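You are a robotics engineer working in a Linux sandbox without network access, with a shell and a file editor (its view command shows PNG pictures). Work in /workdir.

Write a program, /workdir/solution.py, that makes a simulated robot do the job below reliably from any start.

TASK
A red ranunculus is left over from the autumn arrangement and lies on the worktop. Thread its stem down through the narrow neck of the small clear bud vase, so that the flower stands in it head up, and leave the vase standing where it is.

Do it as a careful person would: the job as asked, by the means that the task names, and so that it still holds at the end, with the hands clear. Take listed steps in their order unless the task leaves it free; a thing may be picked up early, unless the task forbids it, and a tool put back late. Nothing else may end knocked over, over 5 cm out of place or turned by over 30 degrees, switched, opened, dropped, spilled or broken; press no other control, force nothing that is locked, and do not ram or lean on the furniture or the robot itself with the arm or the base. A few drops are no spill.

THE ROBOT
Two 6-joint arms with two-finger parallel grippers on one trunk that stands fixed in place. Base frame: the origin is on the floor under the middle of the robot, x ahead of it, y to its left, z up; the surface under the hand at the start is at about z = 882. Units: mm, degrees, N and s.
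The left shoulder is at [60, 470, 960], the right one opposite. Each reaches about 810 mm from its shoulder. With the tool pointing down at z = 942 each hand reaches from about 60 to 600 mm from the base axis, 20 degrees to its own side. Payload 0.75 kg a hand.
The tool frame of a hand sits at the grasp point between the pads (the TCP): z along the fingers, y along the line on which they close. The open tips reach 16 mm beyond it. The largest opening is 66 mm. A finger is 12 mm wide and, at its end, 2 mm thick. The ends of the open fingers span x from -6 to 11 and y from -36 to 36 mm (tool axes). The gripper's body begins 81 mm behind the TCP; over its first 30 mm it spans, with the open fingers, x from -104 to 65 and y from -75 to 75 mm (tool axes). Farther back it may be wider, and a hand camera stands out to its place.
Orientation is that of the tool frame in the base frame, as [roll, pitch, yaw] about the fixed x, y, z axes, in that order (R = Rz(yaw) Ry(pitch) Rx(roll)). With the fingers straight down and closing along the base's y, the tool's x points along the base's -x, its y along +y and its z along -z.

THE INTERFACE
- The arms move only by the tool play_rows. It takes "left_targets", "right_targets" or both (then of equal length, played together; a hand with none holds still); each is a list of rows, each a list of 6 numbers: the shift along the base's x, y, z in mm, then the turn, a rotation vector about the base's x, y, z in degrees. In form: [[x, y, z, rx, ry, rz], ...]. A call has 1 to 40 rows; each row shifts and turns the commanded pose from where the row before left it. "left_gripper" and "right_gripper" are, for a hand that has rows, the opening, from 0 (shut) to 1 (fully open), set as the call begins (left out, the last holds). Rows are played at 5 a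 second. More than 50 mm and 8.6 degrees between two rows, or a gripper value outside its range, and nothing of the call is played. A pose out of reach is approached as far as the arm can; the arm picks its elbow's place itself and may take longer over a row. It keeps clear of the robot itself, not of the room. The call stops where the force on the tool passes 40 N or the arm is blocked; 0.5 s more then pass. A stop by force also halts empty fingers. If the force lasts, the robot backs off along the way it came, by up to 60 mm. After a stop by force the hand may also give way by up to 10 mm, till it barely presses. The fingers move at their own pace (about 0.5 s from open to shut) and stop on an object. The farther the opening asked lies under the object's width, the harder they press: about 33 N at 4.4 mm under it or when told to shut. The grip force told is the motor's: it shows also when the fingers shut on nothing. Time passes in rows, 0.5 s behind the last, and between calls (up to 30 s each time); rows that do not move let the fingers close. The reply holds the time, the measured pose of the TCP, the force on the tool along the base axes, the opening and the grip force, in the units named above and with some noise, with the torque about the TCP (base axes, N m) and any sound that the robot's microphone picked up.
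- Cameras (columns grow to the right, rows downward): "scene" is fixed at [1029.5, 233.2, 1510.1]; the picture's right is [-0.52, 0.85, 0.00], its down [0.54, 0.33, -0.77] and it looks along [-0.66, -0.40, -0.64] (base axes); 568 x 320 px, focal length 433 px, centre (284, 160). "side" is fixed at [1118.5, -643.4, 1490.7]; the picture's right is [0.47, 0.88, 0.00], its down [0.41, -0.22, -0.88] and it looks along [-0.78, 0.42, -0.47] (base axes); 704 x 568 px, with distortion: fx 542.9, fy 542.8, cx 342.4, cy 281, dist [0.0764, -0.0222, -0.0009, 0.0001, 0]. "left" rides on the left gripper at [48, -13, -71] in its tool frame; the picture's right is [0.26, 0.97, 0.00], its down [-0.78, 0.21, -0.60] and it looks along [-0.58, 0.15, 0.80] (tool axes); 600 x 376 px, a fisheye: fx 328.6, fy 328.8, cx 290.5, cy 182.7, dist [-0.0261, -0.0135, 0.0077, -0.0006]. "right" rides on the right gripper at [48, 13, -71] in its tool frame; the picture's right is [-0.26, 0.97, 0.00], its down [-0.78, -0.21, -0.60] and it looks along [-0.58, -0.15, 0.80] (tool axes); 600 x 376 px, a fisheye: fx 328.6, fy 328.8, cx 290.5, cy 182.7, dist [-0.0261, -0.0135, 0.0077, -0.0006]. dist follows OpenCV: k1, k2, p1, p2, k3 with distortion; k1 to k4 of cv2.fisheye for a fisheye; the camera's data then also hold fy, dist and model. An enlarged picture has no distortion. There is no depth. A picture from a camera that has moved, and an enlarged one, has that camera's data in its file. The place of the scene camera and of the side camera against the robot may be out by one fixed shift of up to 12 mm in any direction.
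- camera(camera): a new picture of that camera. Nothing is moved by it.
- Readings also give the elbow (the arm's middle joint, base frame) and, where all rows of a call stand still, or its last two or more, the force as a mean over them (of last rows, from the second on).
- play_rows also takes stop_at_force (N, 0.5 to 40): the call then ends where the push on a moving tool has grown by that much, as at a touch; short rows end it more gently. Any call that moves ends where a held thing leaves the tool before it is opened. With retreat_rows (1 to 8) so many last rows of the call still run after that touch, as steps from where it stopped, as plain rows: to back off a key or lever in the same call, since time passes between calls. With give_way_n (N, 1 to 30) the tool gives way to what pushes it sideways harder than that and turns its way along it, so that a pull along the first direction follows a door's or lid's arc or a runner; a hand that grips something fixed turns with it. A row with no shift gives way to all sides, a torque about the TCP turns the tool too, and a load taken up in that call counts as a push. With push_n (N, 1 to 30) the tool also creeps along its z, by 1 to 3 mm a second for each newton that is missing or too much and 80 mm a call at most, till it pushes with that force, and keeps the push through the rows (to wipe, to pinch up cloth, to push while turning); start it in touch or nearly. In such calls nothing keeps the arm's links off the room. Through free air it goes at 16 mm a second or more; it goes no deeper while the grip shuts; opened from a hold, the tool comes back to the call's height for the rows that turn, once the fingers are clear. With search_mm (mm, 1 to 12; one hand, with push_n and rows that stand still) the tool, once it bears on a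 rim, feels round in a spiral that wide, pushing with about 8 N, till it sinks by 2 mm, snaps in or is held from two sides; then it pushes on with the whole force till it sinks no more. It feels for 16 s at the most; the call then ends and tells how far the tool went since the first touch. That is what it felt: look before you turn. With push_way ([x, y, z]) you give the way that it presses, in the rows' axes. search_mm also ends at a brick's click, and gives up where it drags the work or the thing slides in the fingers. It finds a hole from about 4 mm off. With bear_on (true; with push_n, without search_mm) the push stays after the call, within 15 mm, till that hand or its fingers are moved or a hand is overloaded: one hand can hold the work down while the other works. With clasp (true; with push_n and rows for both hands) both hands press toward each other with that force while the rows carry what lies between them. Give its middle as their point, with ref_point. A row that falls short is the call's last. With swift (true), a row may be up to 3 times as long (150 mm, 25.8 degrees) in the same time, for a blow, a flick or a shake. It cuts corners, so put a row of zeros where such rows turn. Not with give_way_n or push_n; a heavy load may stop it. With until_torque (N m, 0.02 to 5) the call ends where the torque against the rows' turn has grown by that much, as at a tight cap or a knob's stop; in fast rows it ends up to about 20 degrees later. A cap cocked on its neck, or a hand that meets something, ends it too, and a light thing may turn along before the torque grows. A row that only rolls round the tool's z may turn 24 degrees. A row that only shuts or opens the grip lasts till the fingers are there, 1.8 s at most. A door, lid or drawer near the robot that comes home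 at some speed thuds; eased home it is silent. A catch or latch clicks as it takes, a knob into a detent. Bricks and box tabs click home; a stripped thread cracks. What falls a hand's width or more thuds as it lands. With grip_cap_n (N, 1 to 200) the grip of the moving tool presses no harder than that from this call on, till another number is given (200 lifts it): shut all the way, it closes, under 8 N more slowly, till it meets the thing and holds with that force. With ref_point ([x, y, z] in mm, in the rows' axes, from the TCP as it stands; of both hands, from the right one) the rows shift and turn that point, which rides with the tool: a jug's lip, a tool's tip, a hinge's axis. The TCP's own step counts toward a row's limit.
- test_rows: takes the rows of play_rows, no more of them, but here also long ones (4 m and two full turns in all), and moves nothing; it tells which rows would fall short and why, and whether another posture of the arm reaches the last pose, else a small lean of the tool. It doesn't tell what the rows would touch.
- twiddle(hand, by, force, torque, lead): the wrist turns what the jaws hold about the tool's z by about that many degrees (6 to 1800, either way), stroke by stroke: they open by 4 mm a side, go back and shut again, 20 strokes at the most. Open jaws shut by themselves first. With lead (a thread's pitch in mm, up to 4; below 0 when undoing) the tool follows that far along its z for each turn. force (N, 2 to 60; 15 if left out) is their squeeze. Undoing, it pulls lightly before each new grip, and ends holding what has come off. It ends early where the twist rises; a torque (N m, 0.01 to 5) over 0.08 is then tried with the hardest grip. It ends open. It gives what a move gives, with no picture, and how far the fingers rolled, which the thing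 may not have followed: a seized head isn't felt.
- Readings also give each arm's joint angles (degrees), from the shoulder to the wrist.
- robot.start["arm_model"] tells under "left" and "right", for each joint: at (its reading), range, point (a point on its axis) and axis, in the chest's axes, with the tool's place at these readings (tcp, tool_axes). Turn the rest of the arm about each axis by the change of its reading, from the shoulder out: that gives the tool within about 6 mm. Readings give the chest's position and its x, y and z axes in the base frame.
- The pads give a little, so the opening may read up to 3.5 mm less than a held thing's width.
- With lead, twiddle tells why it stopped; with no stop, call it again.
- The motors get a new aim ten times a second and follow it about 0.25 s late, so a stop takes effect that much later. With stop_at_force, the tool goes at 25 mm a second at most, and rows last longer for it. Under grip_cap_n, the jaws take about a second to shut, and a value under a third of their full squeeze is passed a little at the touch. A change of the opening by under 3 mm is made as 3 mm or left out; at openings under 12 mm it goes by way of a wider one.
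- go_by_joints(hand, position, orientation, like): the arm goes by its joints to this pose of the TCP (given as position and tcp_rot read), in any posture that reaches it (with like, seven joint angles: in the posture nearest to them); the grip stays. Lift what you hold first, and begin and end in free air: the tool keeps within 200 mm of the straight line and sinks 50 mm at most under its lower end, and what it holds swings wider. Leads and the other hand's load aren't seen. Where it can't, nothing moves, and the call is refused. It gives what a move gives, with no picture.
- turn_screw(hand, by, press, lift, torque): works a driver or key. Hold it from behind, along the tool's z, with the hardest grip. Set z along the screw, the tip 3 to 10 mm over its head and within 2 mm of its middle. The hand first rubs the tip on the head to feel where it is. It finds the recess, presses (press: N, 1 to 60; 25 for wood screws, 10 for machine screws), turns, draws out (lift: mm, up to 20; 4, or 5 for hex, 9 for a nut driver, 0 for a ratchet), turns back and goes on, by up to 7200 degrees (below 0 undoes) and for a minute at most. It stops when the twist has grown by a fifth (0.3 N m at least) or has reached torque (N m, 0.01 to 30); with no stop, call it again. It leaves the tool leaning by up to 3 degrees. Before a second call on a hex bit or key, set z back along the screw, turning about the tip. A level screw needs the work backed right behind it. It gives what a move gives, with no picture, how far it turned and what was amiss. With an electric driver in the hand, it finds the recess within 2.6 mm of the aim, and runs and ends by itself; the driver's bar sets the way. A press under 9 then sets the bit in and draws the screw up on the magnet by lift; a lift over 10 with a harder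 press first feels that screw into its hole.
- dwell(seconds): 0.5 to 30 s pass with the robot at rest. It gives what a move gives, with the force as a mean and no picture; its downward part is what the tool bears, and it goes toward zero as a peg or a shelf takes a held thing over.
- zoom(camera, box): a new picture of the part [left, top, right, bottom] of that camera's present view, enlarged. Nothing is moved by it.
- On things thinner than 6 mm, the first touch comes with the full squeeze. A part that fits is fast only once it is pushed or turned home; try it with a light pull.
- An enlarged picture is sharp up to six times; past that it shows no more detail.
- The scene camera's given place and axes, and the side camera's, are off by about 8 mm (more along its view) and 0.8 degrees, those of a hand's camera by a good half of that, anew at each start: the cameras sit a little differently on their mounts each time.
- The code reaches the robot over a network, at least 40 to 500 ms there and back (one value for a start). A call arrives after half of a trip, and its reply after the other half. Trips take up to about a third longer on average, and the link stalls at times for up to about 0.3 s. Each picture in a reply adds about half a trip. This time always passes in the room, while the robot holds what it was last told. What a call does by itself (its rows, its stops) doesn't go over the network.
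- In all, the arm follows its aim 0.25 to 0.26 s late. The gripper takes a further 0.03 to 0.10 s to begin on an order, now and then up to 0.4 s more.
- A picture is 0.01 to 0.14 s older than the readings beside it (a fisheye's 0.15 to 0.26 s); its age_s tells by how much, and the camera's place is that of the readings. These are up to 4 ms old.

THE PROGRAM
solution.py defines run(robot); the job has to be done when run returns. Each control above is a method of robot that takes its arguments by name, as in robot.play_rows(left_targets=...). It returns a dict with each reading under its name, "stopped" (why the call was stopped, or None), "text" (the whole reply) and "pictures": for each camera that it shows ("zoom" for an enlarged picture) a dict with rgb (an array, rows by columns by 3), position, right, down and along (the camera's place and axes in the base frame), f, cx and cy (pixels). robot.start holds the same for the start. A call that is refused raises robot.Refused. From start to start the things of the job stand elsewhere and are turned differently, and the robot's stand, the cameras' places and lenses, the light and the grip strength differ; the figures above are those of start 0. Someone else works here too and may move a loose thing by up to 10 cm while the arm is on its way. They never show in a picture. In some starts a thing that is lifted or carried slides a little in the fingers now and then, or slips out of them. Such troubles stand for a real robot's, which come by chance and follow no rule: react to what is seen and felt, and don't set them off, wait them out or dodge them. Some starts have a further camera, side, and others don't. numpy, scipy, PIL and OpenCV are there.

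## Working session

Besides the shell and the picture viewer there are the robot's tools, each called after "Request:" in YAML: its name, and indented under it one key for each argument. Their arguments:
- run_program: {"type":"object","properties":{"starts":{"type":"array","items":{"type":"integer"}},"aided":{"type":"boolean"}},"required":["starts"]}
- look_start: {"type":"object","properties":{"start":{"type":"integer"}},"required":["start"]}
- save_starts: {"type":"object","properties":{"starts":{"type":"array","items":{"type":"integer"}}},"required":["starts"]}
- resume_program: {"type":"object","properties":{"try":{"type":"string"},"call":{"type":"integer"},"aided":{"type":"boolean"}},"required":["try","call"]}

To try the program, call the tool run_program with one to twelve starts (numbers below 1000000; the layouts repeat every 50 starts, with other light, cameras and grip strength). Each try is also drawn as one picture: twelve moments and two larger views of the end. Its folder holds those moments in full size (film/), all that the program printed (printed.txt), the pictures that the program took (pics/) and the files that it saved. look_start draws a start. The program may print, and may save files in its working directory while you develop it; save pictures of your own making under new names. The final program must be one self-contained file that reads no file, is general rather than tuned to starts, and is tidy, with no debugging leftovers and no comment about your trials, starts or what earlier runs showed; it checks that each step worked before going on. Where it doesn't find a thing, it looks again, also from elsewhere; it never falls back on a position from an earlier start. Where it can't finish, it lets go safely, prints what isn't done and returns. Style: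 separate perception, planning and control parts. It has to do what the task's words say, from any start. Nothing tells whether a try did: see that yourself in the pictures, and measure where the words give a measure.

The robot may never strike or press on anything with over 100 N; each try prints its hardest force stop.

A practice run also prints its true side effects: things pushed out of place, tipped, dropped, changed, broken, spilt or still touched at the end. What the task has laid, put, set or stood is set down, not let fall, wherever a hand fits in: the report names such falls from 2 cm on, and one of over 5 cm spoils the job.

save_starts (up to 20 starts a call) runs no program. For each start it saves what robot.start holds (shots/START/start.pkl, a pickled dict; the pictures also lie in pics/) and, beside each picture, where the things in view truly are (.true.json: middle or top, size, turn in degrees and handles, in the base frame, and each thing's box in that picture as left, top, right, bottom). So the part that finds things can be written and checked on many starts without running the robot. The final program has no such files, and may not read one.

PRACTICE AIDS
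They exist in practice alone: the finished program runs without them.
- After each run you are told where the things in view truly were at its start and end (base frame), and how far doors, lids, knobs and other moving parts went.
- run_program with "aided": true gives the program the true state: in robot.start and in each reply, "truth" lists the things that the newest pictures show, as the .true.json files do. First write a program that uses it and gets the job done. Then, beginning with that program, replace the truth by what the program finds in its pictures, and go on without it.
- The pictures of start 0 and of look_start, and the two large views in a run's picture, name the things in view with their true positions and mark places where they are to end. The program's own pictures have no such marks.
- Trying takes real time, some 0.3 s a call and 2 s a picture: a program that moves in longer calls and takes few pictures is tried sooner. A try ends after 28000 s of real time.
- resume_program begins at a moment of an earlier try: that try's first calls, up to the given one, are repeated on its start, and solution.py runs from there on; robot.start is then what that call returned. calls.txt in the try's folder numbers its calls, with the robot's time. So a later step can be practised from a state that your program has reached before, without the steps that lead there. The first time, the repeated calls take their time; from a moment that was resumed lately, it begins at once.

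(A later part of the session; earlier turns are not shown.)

```bash
cd /workdir; cat > tools/mont.py <<'E'
import pickle,sys,cv2,numpy as np
cam=sys.argv[1]; ids=list(map(int,sys.argv[3:])); ims=[]
for i in ids:
    s=pickle.load(open(f'shots/{i}/start.pkl','rb'))
    im=s['pictures'][cam]['rgb'][...,::-1].copy()
    cv2.putText(im,str(i),(5,20),0,0.7,(0,255,255),2); ims.append(im)
n=3
while len(ims)%n: ims.append(ims[0]*0)
cv2.imwrite(sys.argv[2],np.vstack([np.hstack(ims[i:i+n]) for i in range(0,len(ims),n)]))
E
python3 tools/mont.py scene view/m1.png 1 2 3 4 5 6 7 8 9 10 11 12; python3 tools/mont.py left view/m2.png 1 2 3 4 5 6 7 8 9; python3 -c "
import pickle
for i in range(40):
    s=pickle.load(open(f'shots/{i}/start.pkl','rb'));p=s['pictures']
    print(i,p['scene']['f'],p['scene']['rgb'].shape,p['scene'].get('model'),p['side']['position'],p['side']['f'],p['side']['rgb'].shape,p['left']['f'],p['left']['rgb'].shape,p['left']['cx'])
"
```

```text
0 433.4 (320, 568, 3) None [1118.5 -643.4 1490.7] 542.9 (568, 704, 3) 328.6 (376, 600, 3) 290.5
1 439.6 (320, 568, 3) None [ 795.8  -48.6 1596.6] 705.3 (568, 704, 3) 328.6 (376, 600, 3) 290.5
2 323.3 (320, 568, 3) None [1051.  -865.5 1771. ] 768.7 (568, 704, 3) 328.6 (376, 600, 3) 290.5
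3 357.9 (320, 568, 3) None [ -40.4 -850.7 2039.8] 711.2 (568, 704, 3) 328.6 (376, 600, 3) 290.5
4 439.6 (320, 568, 3) None [ -335.7 -1043.9  2294.9] 768.7 (568, 704, 3) 328.6 (376, 600, 3) 290.5
5 439.6 (320, 568, 3) None [ 702.7 -456.2 1428.6] 717.3 (568, 704, 3) 328.6 (376, 600, 3) 290.5
6 439.6 (320, 568, 3) None [ 672.7 -272.9 1584.5] 662.6 (568, 704, 3) 328.6 (376, 600, 3) 290.5
7 439.6 (320, 568, 3) None [ 376.4 -717.5 1800.4] 768.7 (568, 704, 3) 328.6 (376, 600, 3) 290.5
8 410.7 (320, 568, 3) None [ 875.3  310.8 1457.7] 768.7 (568, 704, 3) 328.6 (376, 600, 3) 290.5
9 289.1 (320, 568, 3) None [ 847.6 -339.9 1748.7] 560.1 (568, 704, 3) 328.6 (376, 600, 3) 290.5
10 439.6 (320, 568, 3) None [ 577.8 -451.4 1513.9] 729.2 (568, 704, 3) 328.6 (376, 600, 3) 290.5
11 439.6 (320, 568, 3) None [  -95.6 -1081.6  1782.8] 768.7 (568, 704, 3) 328.6 (376, 600, 3) 290.5
12 439.6 (320, 568, 3) None [ 155.2 -886.9 1656.6] 768.7 (568, 704, 3) 328.6 (376, 600, 3) 290.5
13 439.6 (320, 568, 3) None [ 304.5 -932.  1592.1] 768.7 (568, 704, 3) 328.6 (376, 600, 3) 290.5
14 439.6 (320, 568, 3) None [ -162.6 -1077.1  1805.5] 768.7 (568, 704, 3) 328.6 (376, 600, 3) 290.5
15 422.6 (320, 568, 3) None [ 849.6  442.7 1421.6] 768.7 (568, 704, 3) 328.6 (376, 600, 3) 290.5
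16 439.6 (320, 568, 3) None [1050.3  -29.  1605.6] 586.9 (568, 704, 3) 328.6 (376, 600, 3) 290.5
17 439.6 (320, 568, 3) None [ 656.  -276.3 1586.9] 722.3 (568, 704, 3) 328.6 (376, 600, 3) 290.5
18 416.0 (320, 568, 3) None [ 696.1 -748.6 1677.5] 768.7 (568, 704, 3) 328.6 (376, 600, 3) 290.5
19 386.2 (320, 568, 3) None [ 698.2  364.2 1629.6] 768.7 (568, 704, 3) 328.6 (376, 600, 3) 290.5
20 439.6 (320, 568, 3) None [ 740.6 -470.8 1426.2] 748.6 (568, 704, 3) 328.6 (376, 600, 3) 290.5
21 422.4 (320, 568, 3) None [1188.7  313.2 1677.2] 768.7 (568, 704, 3) 328.6 (376, 600, 3) 290.5
22 439.6 (320, 568, 3) None [ 724.6 -492.2 1414.6] 721.9 (568, 704, 3) 328.6 (376, 600, 3) 290.5
23 439.6 (320, 568, 3) None [ 974.5  172.6 1594.6] 609.9 (568, 704, 3) 328.6 (376, 600, 3) 290.5
24 439.6 (320, 568, 3) None [1164.4  391.8 1657.8] 768.7 (568, 704, 3) 328.6 (376, 600, 3) 290.5
25 439.6 (320, 568, 3) None [  56.  -741.8 1713.7] 560.2 (568, 704, 3) 328.6 (376, 600, 3) 290.5
26 439.6 (320, 568, 3) None [ 621.  -955.6 1472.4] 708.4 (568, 704, 3) 328.6 (376, 600, 3) 290.5
27 425.7 (320, 568, 3) None [ 676.5  443.8 1572.7] 768.7 (568, 704, 3) 328.6 (376, 600, 3) 290.5
28 439.6 (320, 568, 3) None [-121.9 -744.8 1596.1] 598.7 (568, 704, 3) 328.6 (376, 600, 3) 290.5
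29 439.6 (320, 568, 3) None [ 904.2 -183.1 1506.4] 768.7 (568, 704, 3) 328.6 (376, 600, 3) 290.5
30 439.6 (320, 568, 3) None [ 920.8  -50.5 1462.3] 766.8 (568, 704, 3) 328.6 (376, 600, 3) 290.5
31 439.6 (320, 568, 3) None [1047.4 -375.5 1708.3] 768.7 (568, 704, 3) 328.6 (376, 600, 3) 290.5
32 439.6 (320, 568, 3) None [ -58.3  530.1 1551.5] 768.7 (568, 704, 3) 328.6 (376, 600, 3) 290.5
33 439.6 (320, 568, 3) None [ 668.  -803.1 1744.1] 655.8 (568, 704, 3) 328.6 (376, 600, 3) 290.5
34 439.6 (320, 568, 3) None [ 495.1 -509.7 1459. ] 768.7 (568, 704, 3) 328.6 (376, 600, 3) 290.5
35 439.6 (320, 568, 3) None [ 652.2  367.1 1600.5] 768.7 (568, 704, 3) 328.6 (376, 600, 3) 290.5
36 428.6 (320, 568, 3) None [ 829.6  411.1 1511.9] 768.7 (568, 704, 3) 328.6 (376, 600, 3) 290.5
37 396.7 (320, 568, 3) None [ 268.  -484.8 1536.5] 768.7 (568, 704, 3) 328.6 (376, 600, 3) 290.5
38 439.6 (320, 568, 3) None [ 672.   356.4 1638.7] 768.7 (568, 704, 3) 328.6 (376, 600, 3) 290.5
39 434.6 (320, 568, 3) None [1015.9  653.7 1589.1] 768.7 (568, 704, 3) 328.6 (376, 600, 3) 290.5
```

View /workdir/view/m1.png

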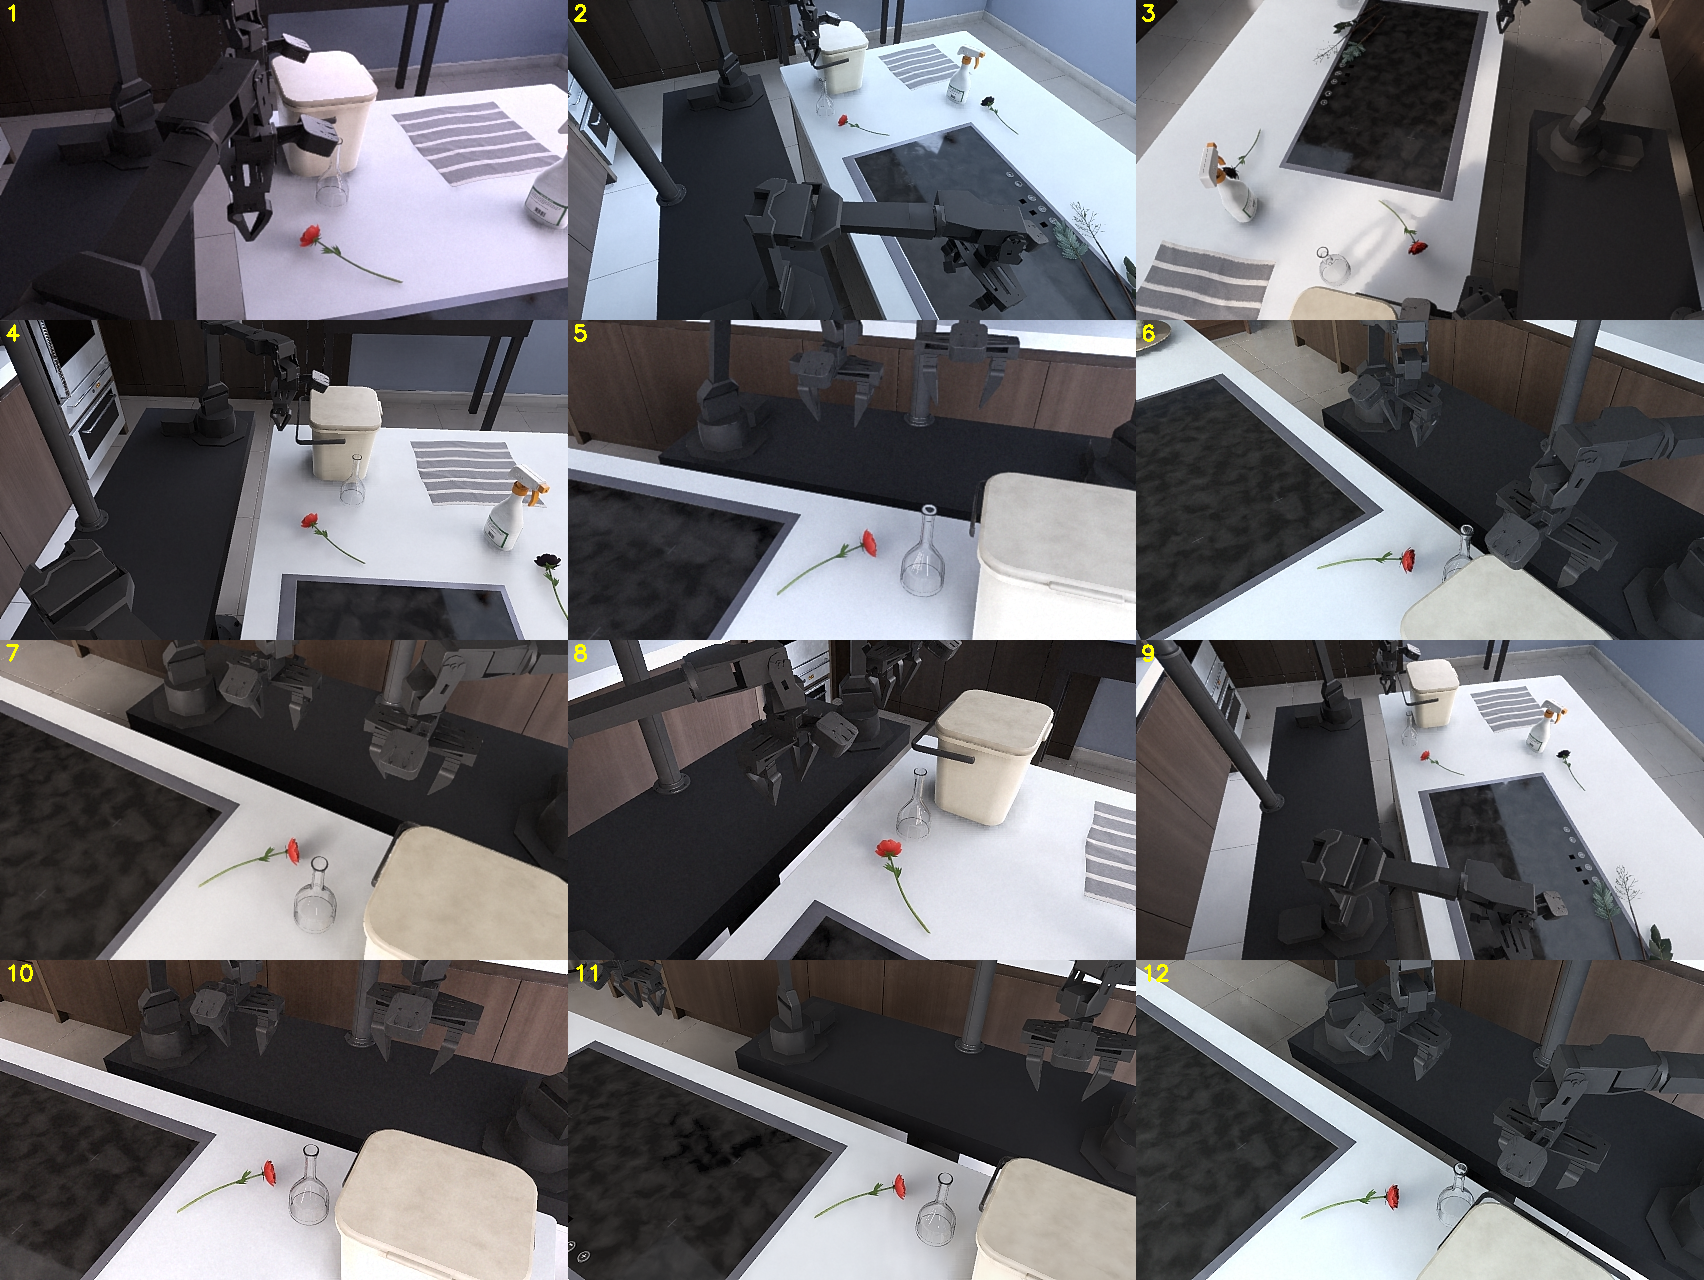

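View /workdir/view/m2.png

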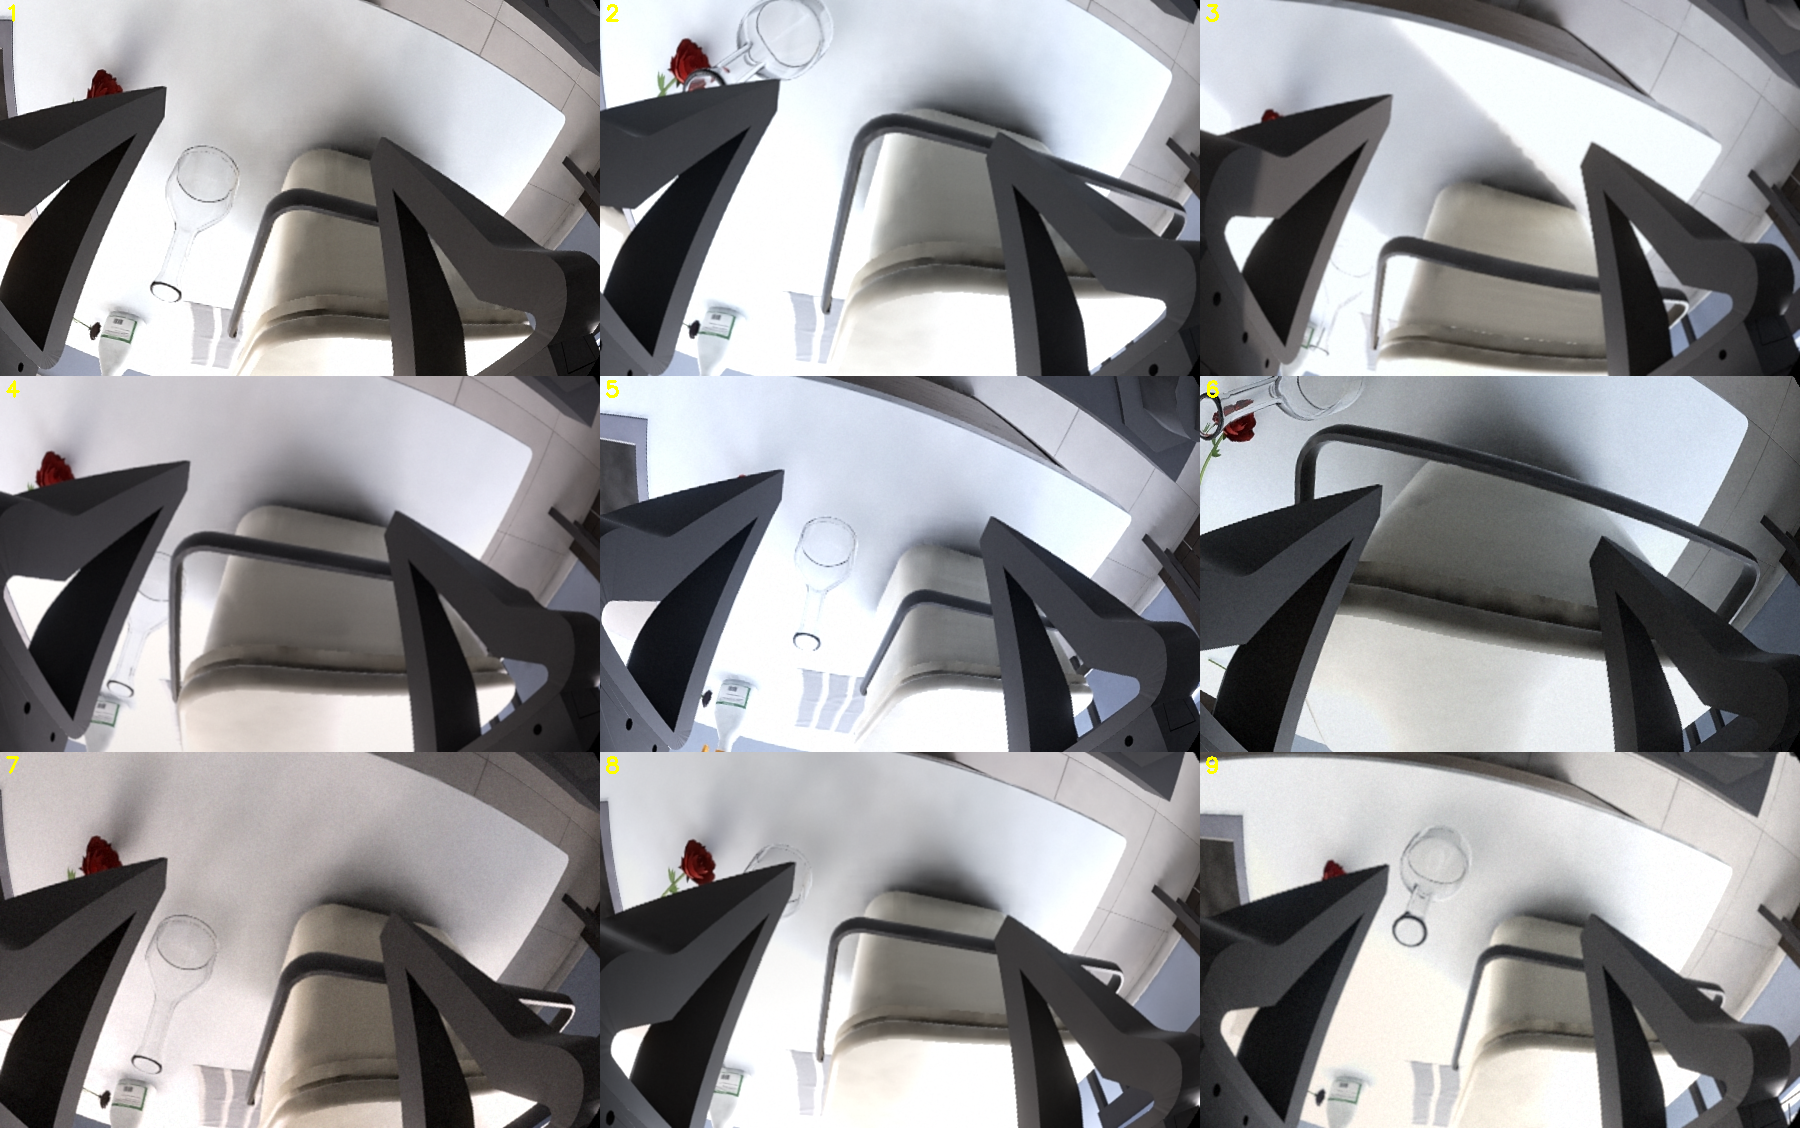

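```bash
cd /workdir; cat > solution.py <<'E'
import pickle, numpy as np
def run(robot):
    s=robot.start
    out=[]
    for cam in ('scene','side'):
        p=s['pictures'][cam]
        for t in s['truth'] if isinstance(s['truth'],list) else s['truth']['things']:
            if t['name'] in('ranunculus','bud vase') and 'centre' in t:
                d=np.array(t['centre'])-p['position']
                z=d@p['along']; u=p['cx']+p['f']*(d@p['right'])/z; v=p['cy']+p['f']*(d@p['down'])/z
                h=p['f']*110/z
                r=robot.zoom(camera=cam,box=[int(u-h),int(v-h),int(u+h),int(v+h)])
                print(cam,t['name'],u,v,h,r['text'],{k:(x if k!='rgb' else x.shape) for k,x in r['pictures']['zoom'].items()})
                out.append((cam,t,r['pictures']['zoom']))
    print(s['truth'])
    r=robot.play_rows(left_targets=[[0,0,20,0,0,0]]*3)
    print(r['text'], r['pictures'].keys(), r.keys())
    r=robot.test_rows(left_targets=[[0,0,20,0,0,0],[800,0,0,0,0,0]])
    print(r)
    pickle.dump(out,open('zooms.pkl','wb'))
E
```

```text
(no output)
```

Request:
run_program:
  starts: [5]
  aided: true

```text
start 5: the program ran to its end; ended at 4 s after 6 calls; force stops 0; side effects: none; picture: runs/003_start5/film.png
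truly, at the start (base frame, mm): ranunculus middle [460.0, -31.0, 893.0], turned 115.0 degrees; bud vase top [438.0, 122.0, 892.0], turned -59.0 degrees; food waste caddy handle middle [386.0, 300.0, 1033.0], turned to -94.0 degrees (shut -94.0, open 94.0); bud vase middle [438.0, 122.0, 955.0], turned -59.0 degrees; food waste caddy lid middle [481.0, 300.0, 1075.0], turned to -0.0 degrees (shut 0.0, open 108.0); food waste caddy middle [480.0, 300.0, 974.0], turned 90.0 degrees
truly, at the end (base frame, mm): ranunculus middle [460.0, -31.0, 893.0], turned 115.0 degrees; bud vase top [438.0, 122.0, 892.0], turned -59.0 degrees; food waste caddy handle middle [386.0, 300.0, 1033.0], turned to -94.0 degrees (shut -94.0, open 94.0); bud vase middle [438.0, 122.0, 955.0], turned -59.0 degrees; food waste caddy lid middle [481.0, 300.0, 1075.0], turned to -0.0 degrees (shut 0.0, open 108.0); food waste caddy middle [480.0, 300.0, 974.0], turned 90.0 degrees
truly, parts that move: food waste caddy handle turns from -94 (shut) to 94 (open) degrees: -94 at the start, -94 to -94 on the way, -94 at the end; food waste caddy lid turns from 0 (shut) to 108 (open) degrees: -0 at the start, -0 to -0 on the way, -0 at the end
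.1, 180.0]
left_contact_force: [-8.9, 17.2, -16.7]
left_ft_torque: [-0.19, -0.22, 0.03]
left_width: 66.1
left_gripper_force: 0.2
left_joint angles: [59.6, 13.2, 0.0, 48.0, 0.0, 119.1, 59.5]
left_elbow: [124.0, 361.0, 1239.3]
right_position: [281.7, -67.2, 1076.7]
right_tcp_rot: [-179.3, -0.3, -179.9]
right_contact_force: [2.4, 3.6, 1.8]
right_ft_torque: [-0.16, 0.05, -0.03]
right_width: 66.1
right_gripper_force: 0.0
right_joint angles: [61.2, 22.3, 0.0, 55.9, 0.0, 102.6, 61.1]
right_elbow: [141.2, -321.9, 1215.0]
left joints allow a turn about the tool's z of: [230.0, -110.0]
chest position: [-0.0, -0.1, 959.8]
chest axes: [[1.0, 0.0, 0.0], [0.0, 1.0, 0.0], [0.0, 0.0, 1.0]] dict_keys([]) dict_keys(['stopped', 'text', 't', 'left_position', 'left_tcp_rot', 'left_contact_force', 'left_ft_torque', 'left_width', 'left_gripper_force', 'left_joint angles', 'left_elbow', 'right_position', 'right_tcp_rot', 'right_contact_force', 'right_ft_torque', 'right_width', 'right_gripper_force', 'right_joint angles', 'right_elbow', "left joints allow a turn about the tool's z of", 'chest position', 'chest axes', 'truth', 'pictures'])
{'stopped': None, 'text': 'left hand would fall short: row 2 (row 2: joint 5 at its end (1 is at the shoulder); short by 799.0 mm and 0.0 degrees; no clear posture reaches the last pose from here)', 'left hand would fall short': 'row 2 (row 2: joint 5 at its end (1 is at the shoulder); short by 799.0 mm and 0.0 degrees; no clear posture reaches the last pose from here)', 'truth': [{'name': 'ranunculus', 'centre': [460.0, -31.0, 893.0], 'size': [46.0, 49.0, 190.0], 'yaw': 115.0, 'tilt': 83, 'foot_top_z': [858.0, 928.0]}, {'name': 'bud vase', 'top': [438.0, 122.0, 892.0], 'size': [47.0, 47.0], 'yaw': -59.0}, {'name': 'food waste caddy handle', 'centre': [386.0, 300.0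, 1033.0], 'handles': [[353.0, 300.0, 1031.0]], 'moves': 'turns', 'axis': [0.0, 1.0, 0.0], 'pivot': [480.0, 300.0, 1040.0], 'now': -94.0, 'shut_open': [-94.0, 94.0]}, {'name': 'bud vase', 'centre': [438.0, 122.0, 955.0], 'size': [69.0, 69.0, 150.0], 'yaw': -59.0, 'tilt': 0, 'foot_top_z': [880.0, 1030.0]}, {'name': 'food waste caddy lid', 'centre': [481.0, 300.0, 1075.0], 'handles': [[581.0, 300.0, 1073.0]], 'moves': 'turns', 'axis': [0.0, -1.0, 0.0], 'pivot': [385.0, 300.0, 1069.0], 'now': -0.0, 'shut_open': [0.0, 108.0]}, {'name': 'food waste caddy', 'centre': [480.0, 300.0, 974.0], 'size': [216.0, 190.0, 188.0], 'yaw': 90.0, 'tilt': 0, 'foot_top_z': [880.0, 1068.0]}], 'pictures': {}}
```

```bash
cd /workdir; ls -R runs | head -40; head -c 2500 runs/003_start5/printed.txt; cat runs/003_start5/calls.txt
```

```text
runs:
003_start5

runs/003_start5:
calls.txt
film
film.png
pics
printed.txt
solution.py
zooms.pkl

runs/003_start5/film:
00_0s.png
01_0s.png
02_0s.png
03_0s.png
04_0s.png
05_0s.png
06_4s.png
07_4s.png
08_4s.png
09_4s.png
10_4s.png
11_4s.png

runs/003_start5/pics:
000_left.json
000_left.png
000_right.json
000_right.png
000_scene.json
000_scene.png
000_side.json
000_side.png
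001_zoom.json
001_zoom.png
002_zoom.json
002_zoom.png
003_zoom.json
scene ranunculus 254.51379782311224 251.30870963106096 67.23382823155622 2.39 times; it has an f, cx and cy of its own {'position': array([ 926.6,  161.4, 1428.9]), 'right': array([-0.2911,  0.9567,  0.    ]), 'down': array([ 0.5503,  0.1674, -0.818 ]), 'along': array([-0.7826, -0.2381, -0.5752]), 'f': 1049.8, 'cx': 355.6, 'cy': -57.3, 'age_s': 0.107, 'rgb': (320, 568, 3)}
scene bud vase 353.17272363087244 234.2285153786702 72.78728738626533 2.19 times; it has an f, cx and cy of its own {'position': array([ 926.6,  161.4, 1428.9]), 'right': array([-0.2911,  0.9567,  0.    ]), 'down': array([ 0.5503,  0.1674, -0.818 ]), 'along': array([-0.7826, -0.2381, -0.5752]), 'f': 963.5, 'cx': 133.9, 'cy': -2.2, 'age_s': 0.088, 'rgb': (320, 568, 3)}
side ranunculus 410.4638214452206 430.33501341533366 111.54128661078063 2.58 times; it has an f, cx and cy of its own {'position': array([ 702.7, -456.2, 1428.6]), 'right': array([0.7923, 0.6101, 0.    ]), 'down': array([ 0.3593, -0.4666, -0.8082]), 'along': array([-0.4931,  0.6404, -0.5889]), 'f': 1850.2, 'cx': 178.5, 'cy': -95.3, 'age_s': 0.088, 'rgb': (570, 704, 3)}
side bud vase 473.98957228474956 297.4385206029416 101.19584962991622 2.82 times; it has an f, cx and cy of its own {'position': array([ 702.7, -456.2, 1428.6]), 'right': array([0.7923, 0.6101, 0.    ]), 'down': array([ 0.3593, -0.4666, -0.8082]), 'along': array([-0.4931,  0.6404, -0.5889]), 'f': 2025.3, 'cx': -15.6, 'cy': 239.6, 'age_s': 0.092, 'rgb': (570, 704, 3)}
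[{'name': 'ranunculus', 'centre': [460.0, -31.0, 893.0], 'size': [46.0, 49.0, 190.0], 'yaw': 115.0, 'tilt': 83, 'foot_top_z': [858.0, 928.0]}, {'name': 'bud vase', 'top': [438.0, 122.0, 892.0], 'size': [47.0, 47.0], 'yaw': -59.0}, {'name': 'food waste caddy handle', 'centre': [386.0, 300.0, 1033.0], 'handles': [[353.0, 300.0, 1031.0]], 'moves': 'turns', 'axis': [0.0, 1.0, 0.0], 'pivot': [480.0, 300.0, 1040.0], 'now': -94.0, 'shut_open': [-94.0, 94.0]}, {'name': 'bud vase', 'centre': [438.0, 122.0, 955.0], 'size': [69.0, 69.0, 150.0], 'yaw': -59.0, 'tilt': 0, 'foot_top_z': [880.0, 1030.0]}, {'name': 'food waste caddy lid', 'centre': [481.0, 300.0, 1075.0], 'handles': [[581.0, 300.0, 1073.0]], 'moves': 'turns', 'axis': [0.0, -1.0, 0.0], 'pivot': [385.0, 300.0, 1069.0], 'now': -0.0, 'shut_open': [0.0, 108.0]}, {'name': 'food waste caddy', 'centre': [480.0, 300.0, 974.0], 'size': [216.0, 190.0, 188.0], 'yaw': 90.0, 'tilt': 0, 'foot_top_z': [880.0, 1068.0]}]
t: 3.2
left_position: [256.5, 135.5, 1183.61 0.2 s zoom
2 0.7 s zoom
3 1.2 s zoom
4 1.6 s zoom
5 3.2 s play_rows
6 3.6 s test_rows
```

```bash
cd /workdir; python3 -c "
import cv2,numpy as np
a=[cv2.imread(f'runs/003_start5/pics/00{i}_zoom.png') for i in (1,2,3,4)]
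top=np.hstack([cv2.resize(x,(704,397)) for x in a[:2]]);bot=np.hstack(a[2:])
cv2.imwrite('view/a.png',np.vstack([top,bot]))"
```

```text
(no output)
```

View /workdir/view/a.png

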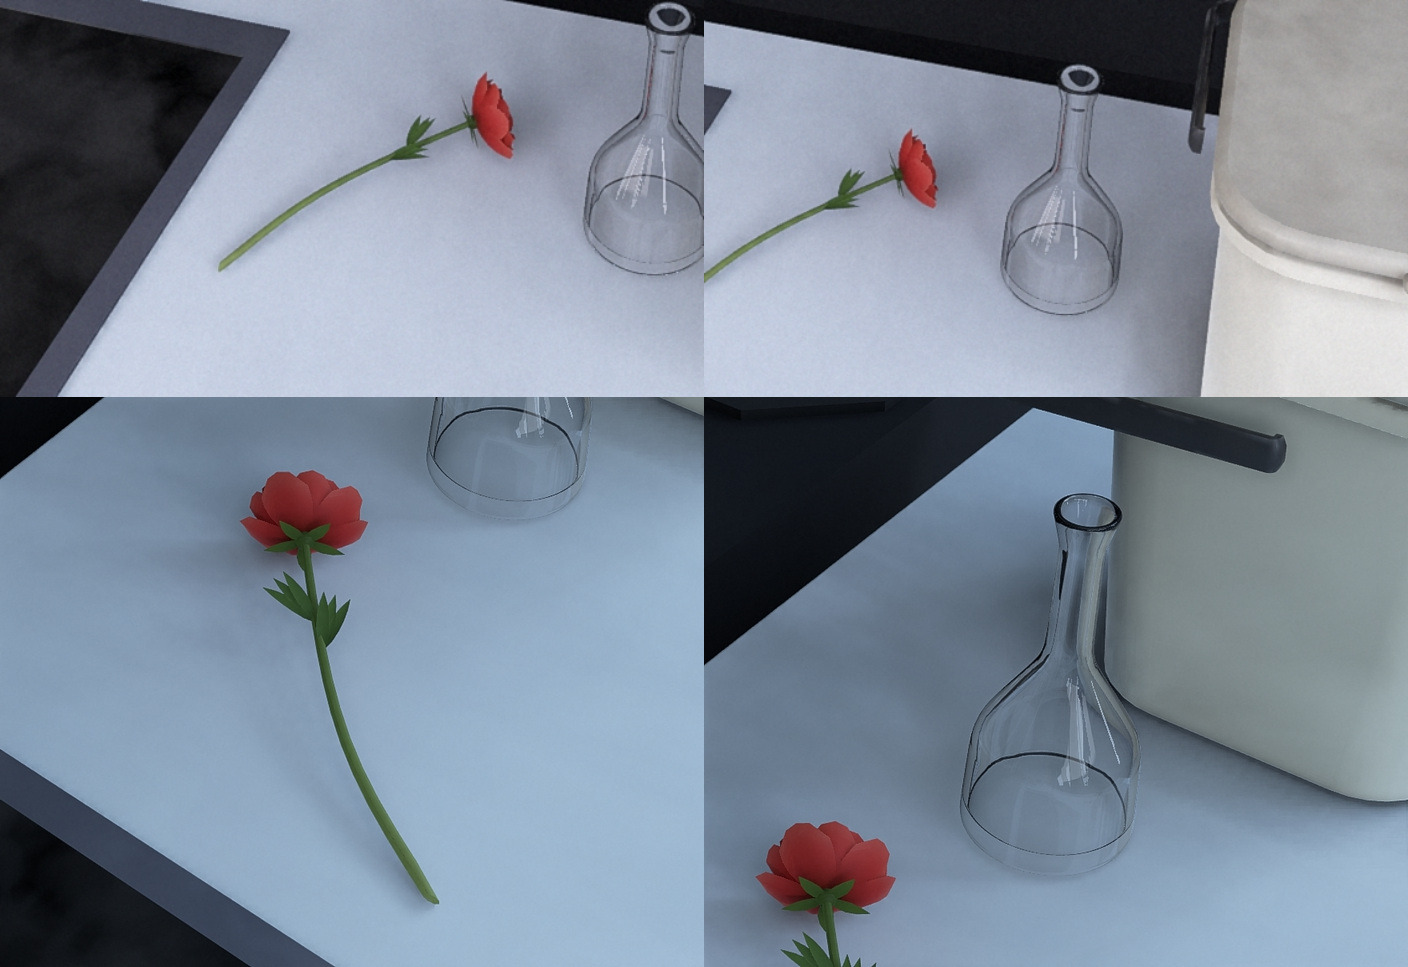

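```bash
cd /workdir; cat > solution.py <<'E'
import pickle, numpy as np
def run(robot):
    s=robot.start
    out=[]
    def z(cam,pt,half):
        p=s['pictures'][cam]
        d=np.array(pt)-p['position']
        z=d@p['along']; u=p['cx']+p['f']*(d@p['right'])/z; v=p['cy']+p['f']*(d@p['down'])/z
        h=p['f']*half/z
        r=robot.zoom(camera=cam,box=[int(u-h),int(v-h),int(u+h),int(v+h)])
        out.append((r['pictures']['zoom'],last))
    # tool turned in steps about the vertical, seen from the side camera
    last=robot.go_by_joints(hand='right',position=[400,-200,960],orientation=[180,0,180])
    print(last['text'])
    for yaw in (0,52,142):
        last=robot.go_by_joints(hand='right',position=[400,-200,960],orientation=[180,0,180+yaw])
        z('side',[400,-200,1060],150)
    last=robot.go_by_joints(hand='right',position=[480,-100,1000],orientation=[0,-90,232])
    print(last['text'])
    z('side',[420,-170,1020],150)
    pickle.dump(out,open('zooms.pkl','wb'))
E
```

```text
(no output)
```

Request:
run_program:
  starts: [0]
  aided: true

```text
start 0: the program ran to its end; ended at 14 s after 9 calls; force stops 0; side effects: none; picture: runs/004_start0/film.png
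truly, at the start (base frame, mm): ranunculus middle [510.0, -31.0, 893.0], turned 115.0 degrees; bud vase top [601.0, 129.0, 892.0], turned -36.0 degrees; food waste caddy handle middle [436.0, 300.0, 1033.0], turned to -94.0 degrees (shut -94.0, open 94.0); food waste caddy lid middle [531.0, 300.0, 1075.0], turned to -0.0 degrees (shut 0.0, open 108.0); food waste caddy middle [530.0, 300.0, 974.0], turned 90.0 degrees; bud vase middle [601.0, 129.0, 955.0], turned -36.0 degrees
truly, at the end (base frame, mm): ranunculus middle [510.0, -31.0, 893.0], turned 115.0 degrees; bud vase top [601.0, 129.0, 892.0], turned -36.0 degrees; food waste caddy handle middle [436.0, 300.0, 1033.0], turned to -94.0 degrees (shut -94.0, open 94.0); food waste caddy lid middle [531.0, 300.0, 1075.0], turned to -0.0 degrees (shut 0.0, open 108.0); food waste caddy middle [530.0, 300.0, 974.0], turned 90.0 degrees; bud vase middle [601.0, 129.0, 955.0], turned -36.0 degrees
truly, parts that move: food waste caddy handle turns from -94 (shut) to 94 (open) degrees: -94 at the start, -94 to -94 on the way, -94 at the end; food waste caddy lid turns from 0 (shut) to 108 (open) degrees: -0 at the start, -0 to -0 on the way, -0 at the end
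t: 2.3
left_position: [317.5, 157.9, 1078.2]
left_tcp_rot: [179.5, -0.4, 179.9]
left_contact_force: [-2.2, 1.6, -3.1]
left_ft_torque: [-0.27, -0.32, 0.04]
left_width: 66.0
left_gripper_force: 0.0
left_joint angles: [50.5, 9.6, 0.0, 74.3, 0.0, 96.8, 50.3]
left_elbow: [129.1, 386.0, 1246.1]
right_position: [400.9, -202.0, 959.5]
right_tcp_rot: [-179.9, -0.3, -179.9]
right_contact_force: [2.8, 2.6, 6.9]
right_ft_torque: [-0.31, 0.31, 0.04]
right_width: 66.0
right_gripper_force: 0.2
right_joint angles: [38.1, 16.7, 0.0, 87.0, 0.1, 76.7, 37.9]
right_elbow: [173.0, -381.1, 1230.1]
chest position: [-0.0, -0.1, 960.0]
chest axes: [[1.0, 0.0, 0.0], [0.0, 1.0, 0.0], [0.0, 0.0, 1.0]]
t: 13.0
left_position: [317.6, 158.1, 1078.5]
left_tcp_rot: [179.5, -0.5, -180.0]
left_contact_force: [-1.2, 0.4, -1.6]
left_ft_torque: [-0.14, -0.17, 0.02]
left_width: 66.0
left_gripper_force: 0.1
left_joint angles: [50.4, 9.6, 0.0, 74.2, 0.1, 97.0, 50.3]
left_elbow: [129.1, 386.0, 1246.1]
right_position: [479.6, -99.1, 999.9]
right_tcp_rot: [90.1, -89.7, 142.0]
right_contact_force: [3.0, 1.7, 4.6]
right_ft_torque: [0.23, -0.34, 0.16]
right_width: 66.0
right_gripper_force: 0.1
right_joint angles: [35.7, 20.6, 0.0, 116.5, 158.2, 49.3, 14.3]
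right_elbow: [191.1, -376.1, 1220.1]
chest position: [-0.0, -0.1, 960.0]
chest axes: [[1.0, 0.0, 0.0], [0.0, 1.0, 0.0], [0.0, 0.0, 1.0]]
```

```bash
cd /workdir; cat > tools/hand.py <<'E'
import pickle,cv2,numpy as np
from scipy.spatial.transform import Rotation as Ro
o=pickle.load(open('runs/004_start0/zooms.pkl','rb'))
ims=[]
for p,r in o:
    im=np.clip(255*(p['rgb'][...,::-1]/255.)**0.6,0,255).astype(np.uint8).copy()
    R=Ro.from_euler('xyz',r['right_tcp_rot'],degrees=True).as_matrix(); t=np.array(r['right_position'])
    def pr(q):
        d=R@np.array(q,float)+t-p['position'];z=d@p['along']
        return (int(p['cx']+p['f']*(d@p['right'])/z),int(p['cy']+p['f']*(d@p['down'])/z))
    for z in(-81,-111):
        c=[(-104,-75,z),(65,-75,z),(65,75,z),(-104,75,z)]
        for i in range(4): cv2.line(im,pr(c[i]),pr(c[(i+1)%4]),(0,255,255),1)
    cv2.line(im,pr((0,0,16)),pr((0,0,-200)),(255,0,0),1)
    cv2.line(im,pr((0,0,0)),pr((50,0,0)),(0,0,255),1)
    cv2.circle(im,pr((48,13,-71)),4,(0,255,0),1)
    ims.append(im[:568])
cv2.imwrite('view/a.png',np.vstack([np.hstack(ims[:2]),np.hstack(ims[2:])]))
E
python3 tools/hand.py
```

```text
(no output)
```

View /workdir/view/a.png

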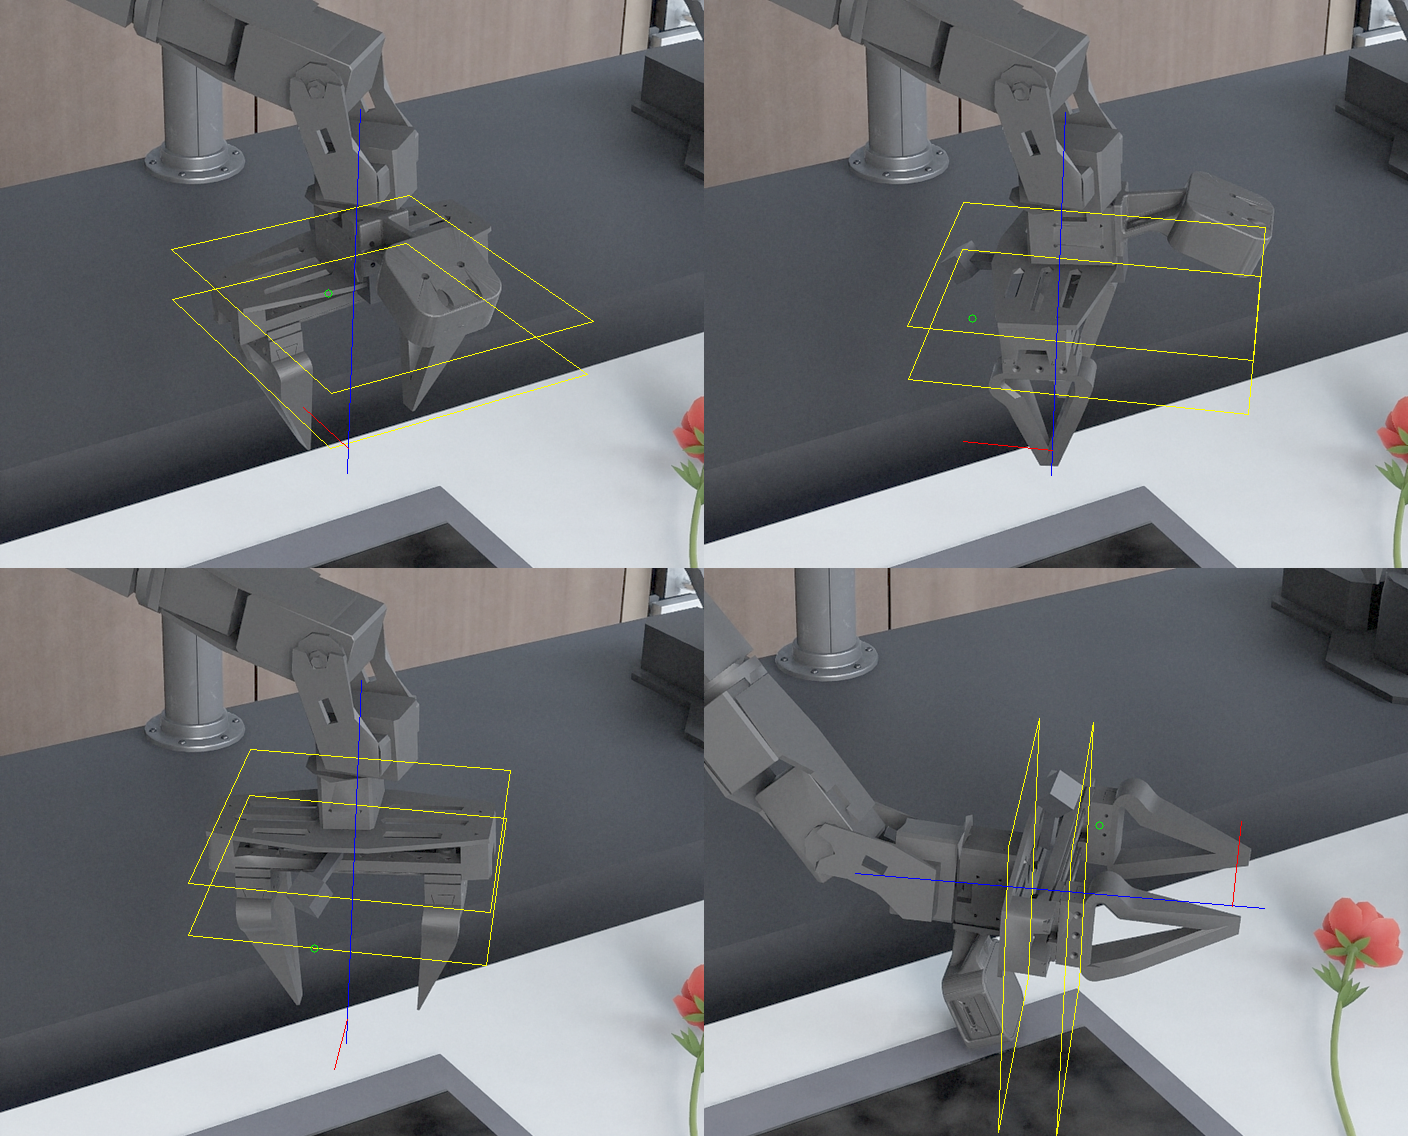

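```bash
cd /workdir; cat > tools/tri.py <<'E'
import pickle,cv2,numpy as np
o=pickle.load(open('runs/003_start5/zooms.pkl','rb'))
def ray(p,u,v):
    d=p['along']+p['right']*(u-p['cx'])/p['f']+p['down']*(v-p['cy'])/p['f']; return p['position'],d/np.linalg.norm(d)
def tri(*rs):
    A=sum(np.eye(3)-np.outer(d,d) for o,d in rs); b=sum((np.eye(3)-np.outer(d,d))@o for o,d in rs)
    x=np.linalg.solve(A,b); return x.round(1),[round(np.linalg.norm(np.cross(x-o,d)),1) for o,d in rs]
k=568/704
a,b=o[0][2],o[2][2]
def onz(r,z): return (r[0]+r[1]*(z-r[0][2])/r[1][2]).round(1)
print('tip',tri(ray(a,219*k,270*k),ray(b,437,903-397)),onz(ray(a,219*k,270*k),882),onz(ray(b,437,903-397),882))
print('calyx',tri(ray(a,474*k,122*k),ray(b,305,540-397)),onz(ray(a,474*k,122*k),901),onz(ray(b,305,540-397),901))
print('leafbase',tri(ray(a,393*k,157*k),ray(b,324,645-397)))
for u,v in[(437,903),(400,850),(370,798),(345,740),(324,660),(313,600),(305,540)]:
    print(onz(ray(b,u,v-397),882+(903-v)/363*19))
print('rim',tri(ray(o[1][2],(1080-704)*k,79*k),ray(o[3][2],1088-704,512-397)),onz(ray(o[3][2],1088-704,512-397),1030))
E
python3 tools/tri.py
```

```text
tip (array([527.3, -85.6, 884.3]), [np.float64(5.8), np.float64(5.8)]) [518.8 -86.1 882. ] [532.2 -87.8 882. ]
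calyx (array([400.2,  18.7, 904.4]), [np.float64(5.1), np.float64(5.1)]) [389.7  18.3 901. ] [403.8  17.4 901. ]
leafbase (array([435. , -19.3, 897.8]), [np.float64(5.9), np.float64(5.9)])
[532.2 -87.8 882. ]
[511.2 -78.6 884.8]
[491.3 -67.8 887.5]
[470.6 -53.  890.5]
[444.  -27.9 894.7]
[424.1  -6.4 897.9]
[403.8  17.4 901. ]
rim (array([ 436.8,  124.4, 1035.7]), [np.float64(3.9), np.float64(3.9)]) [ 437.4  127.4 1030. ]
```

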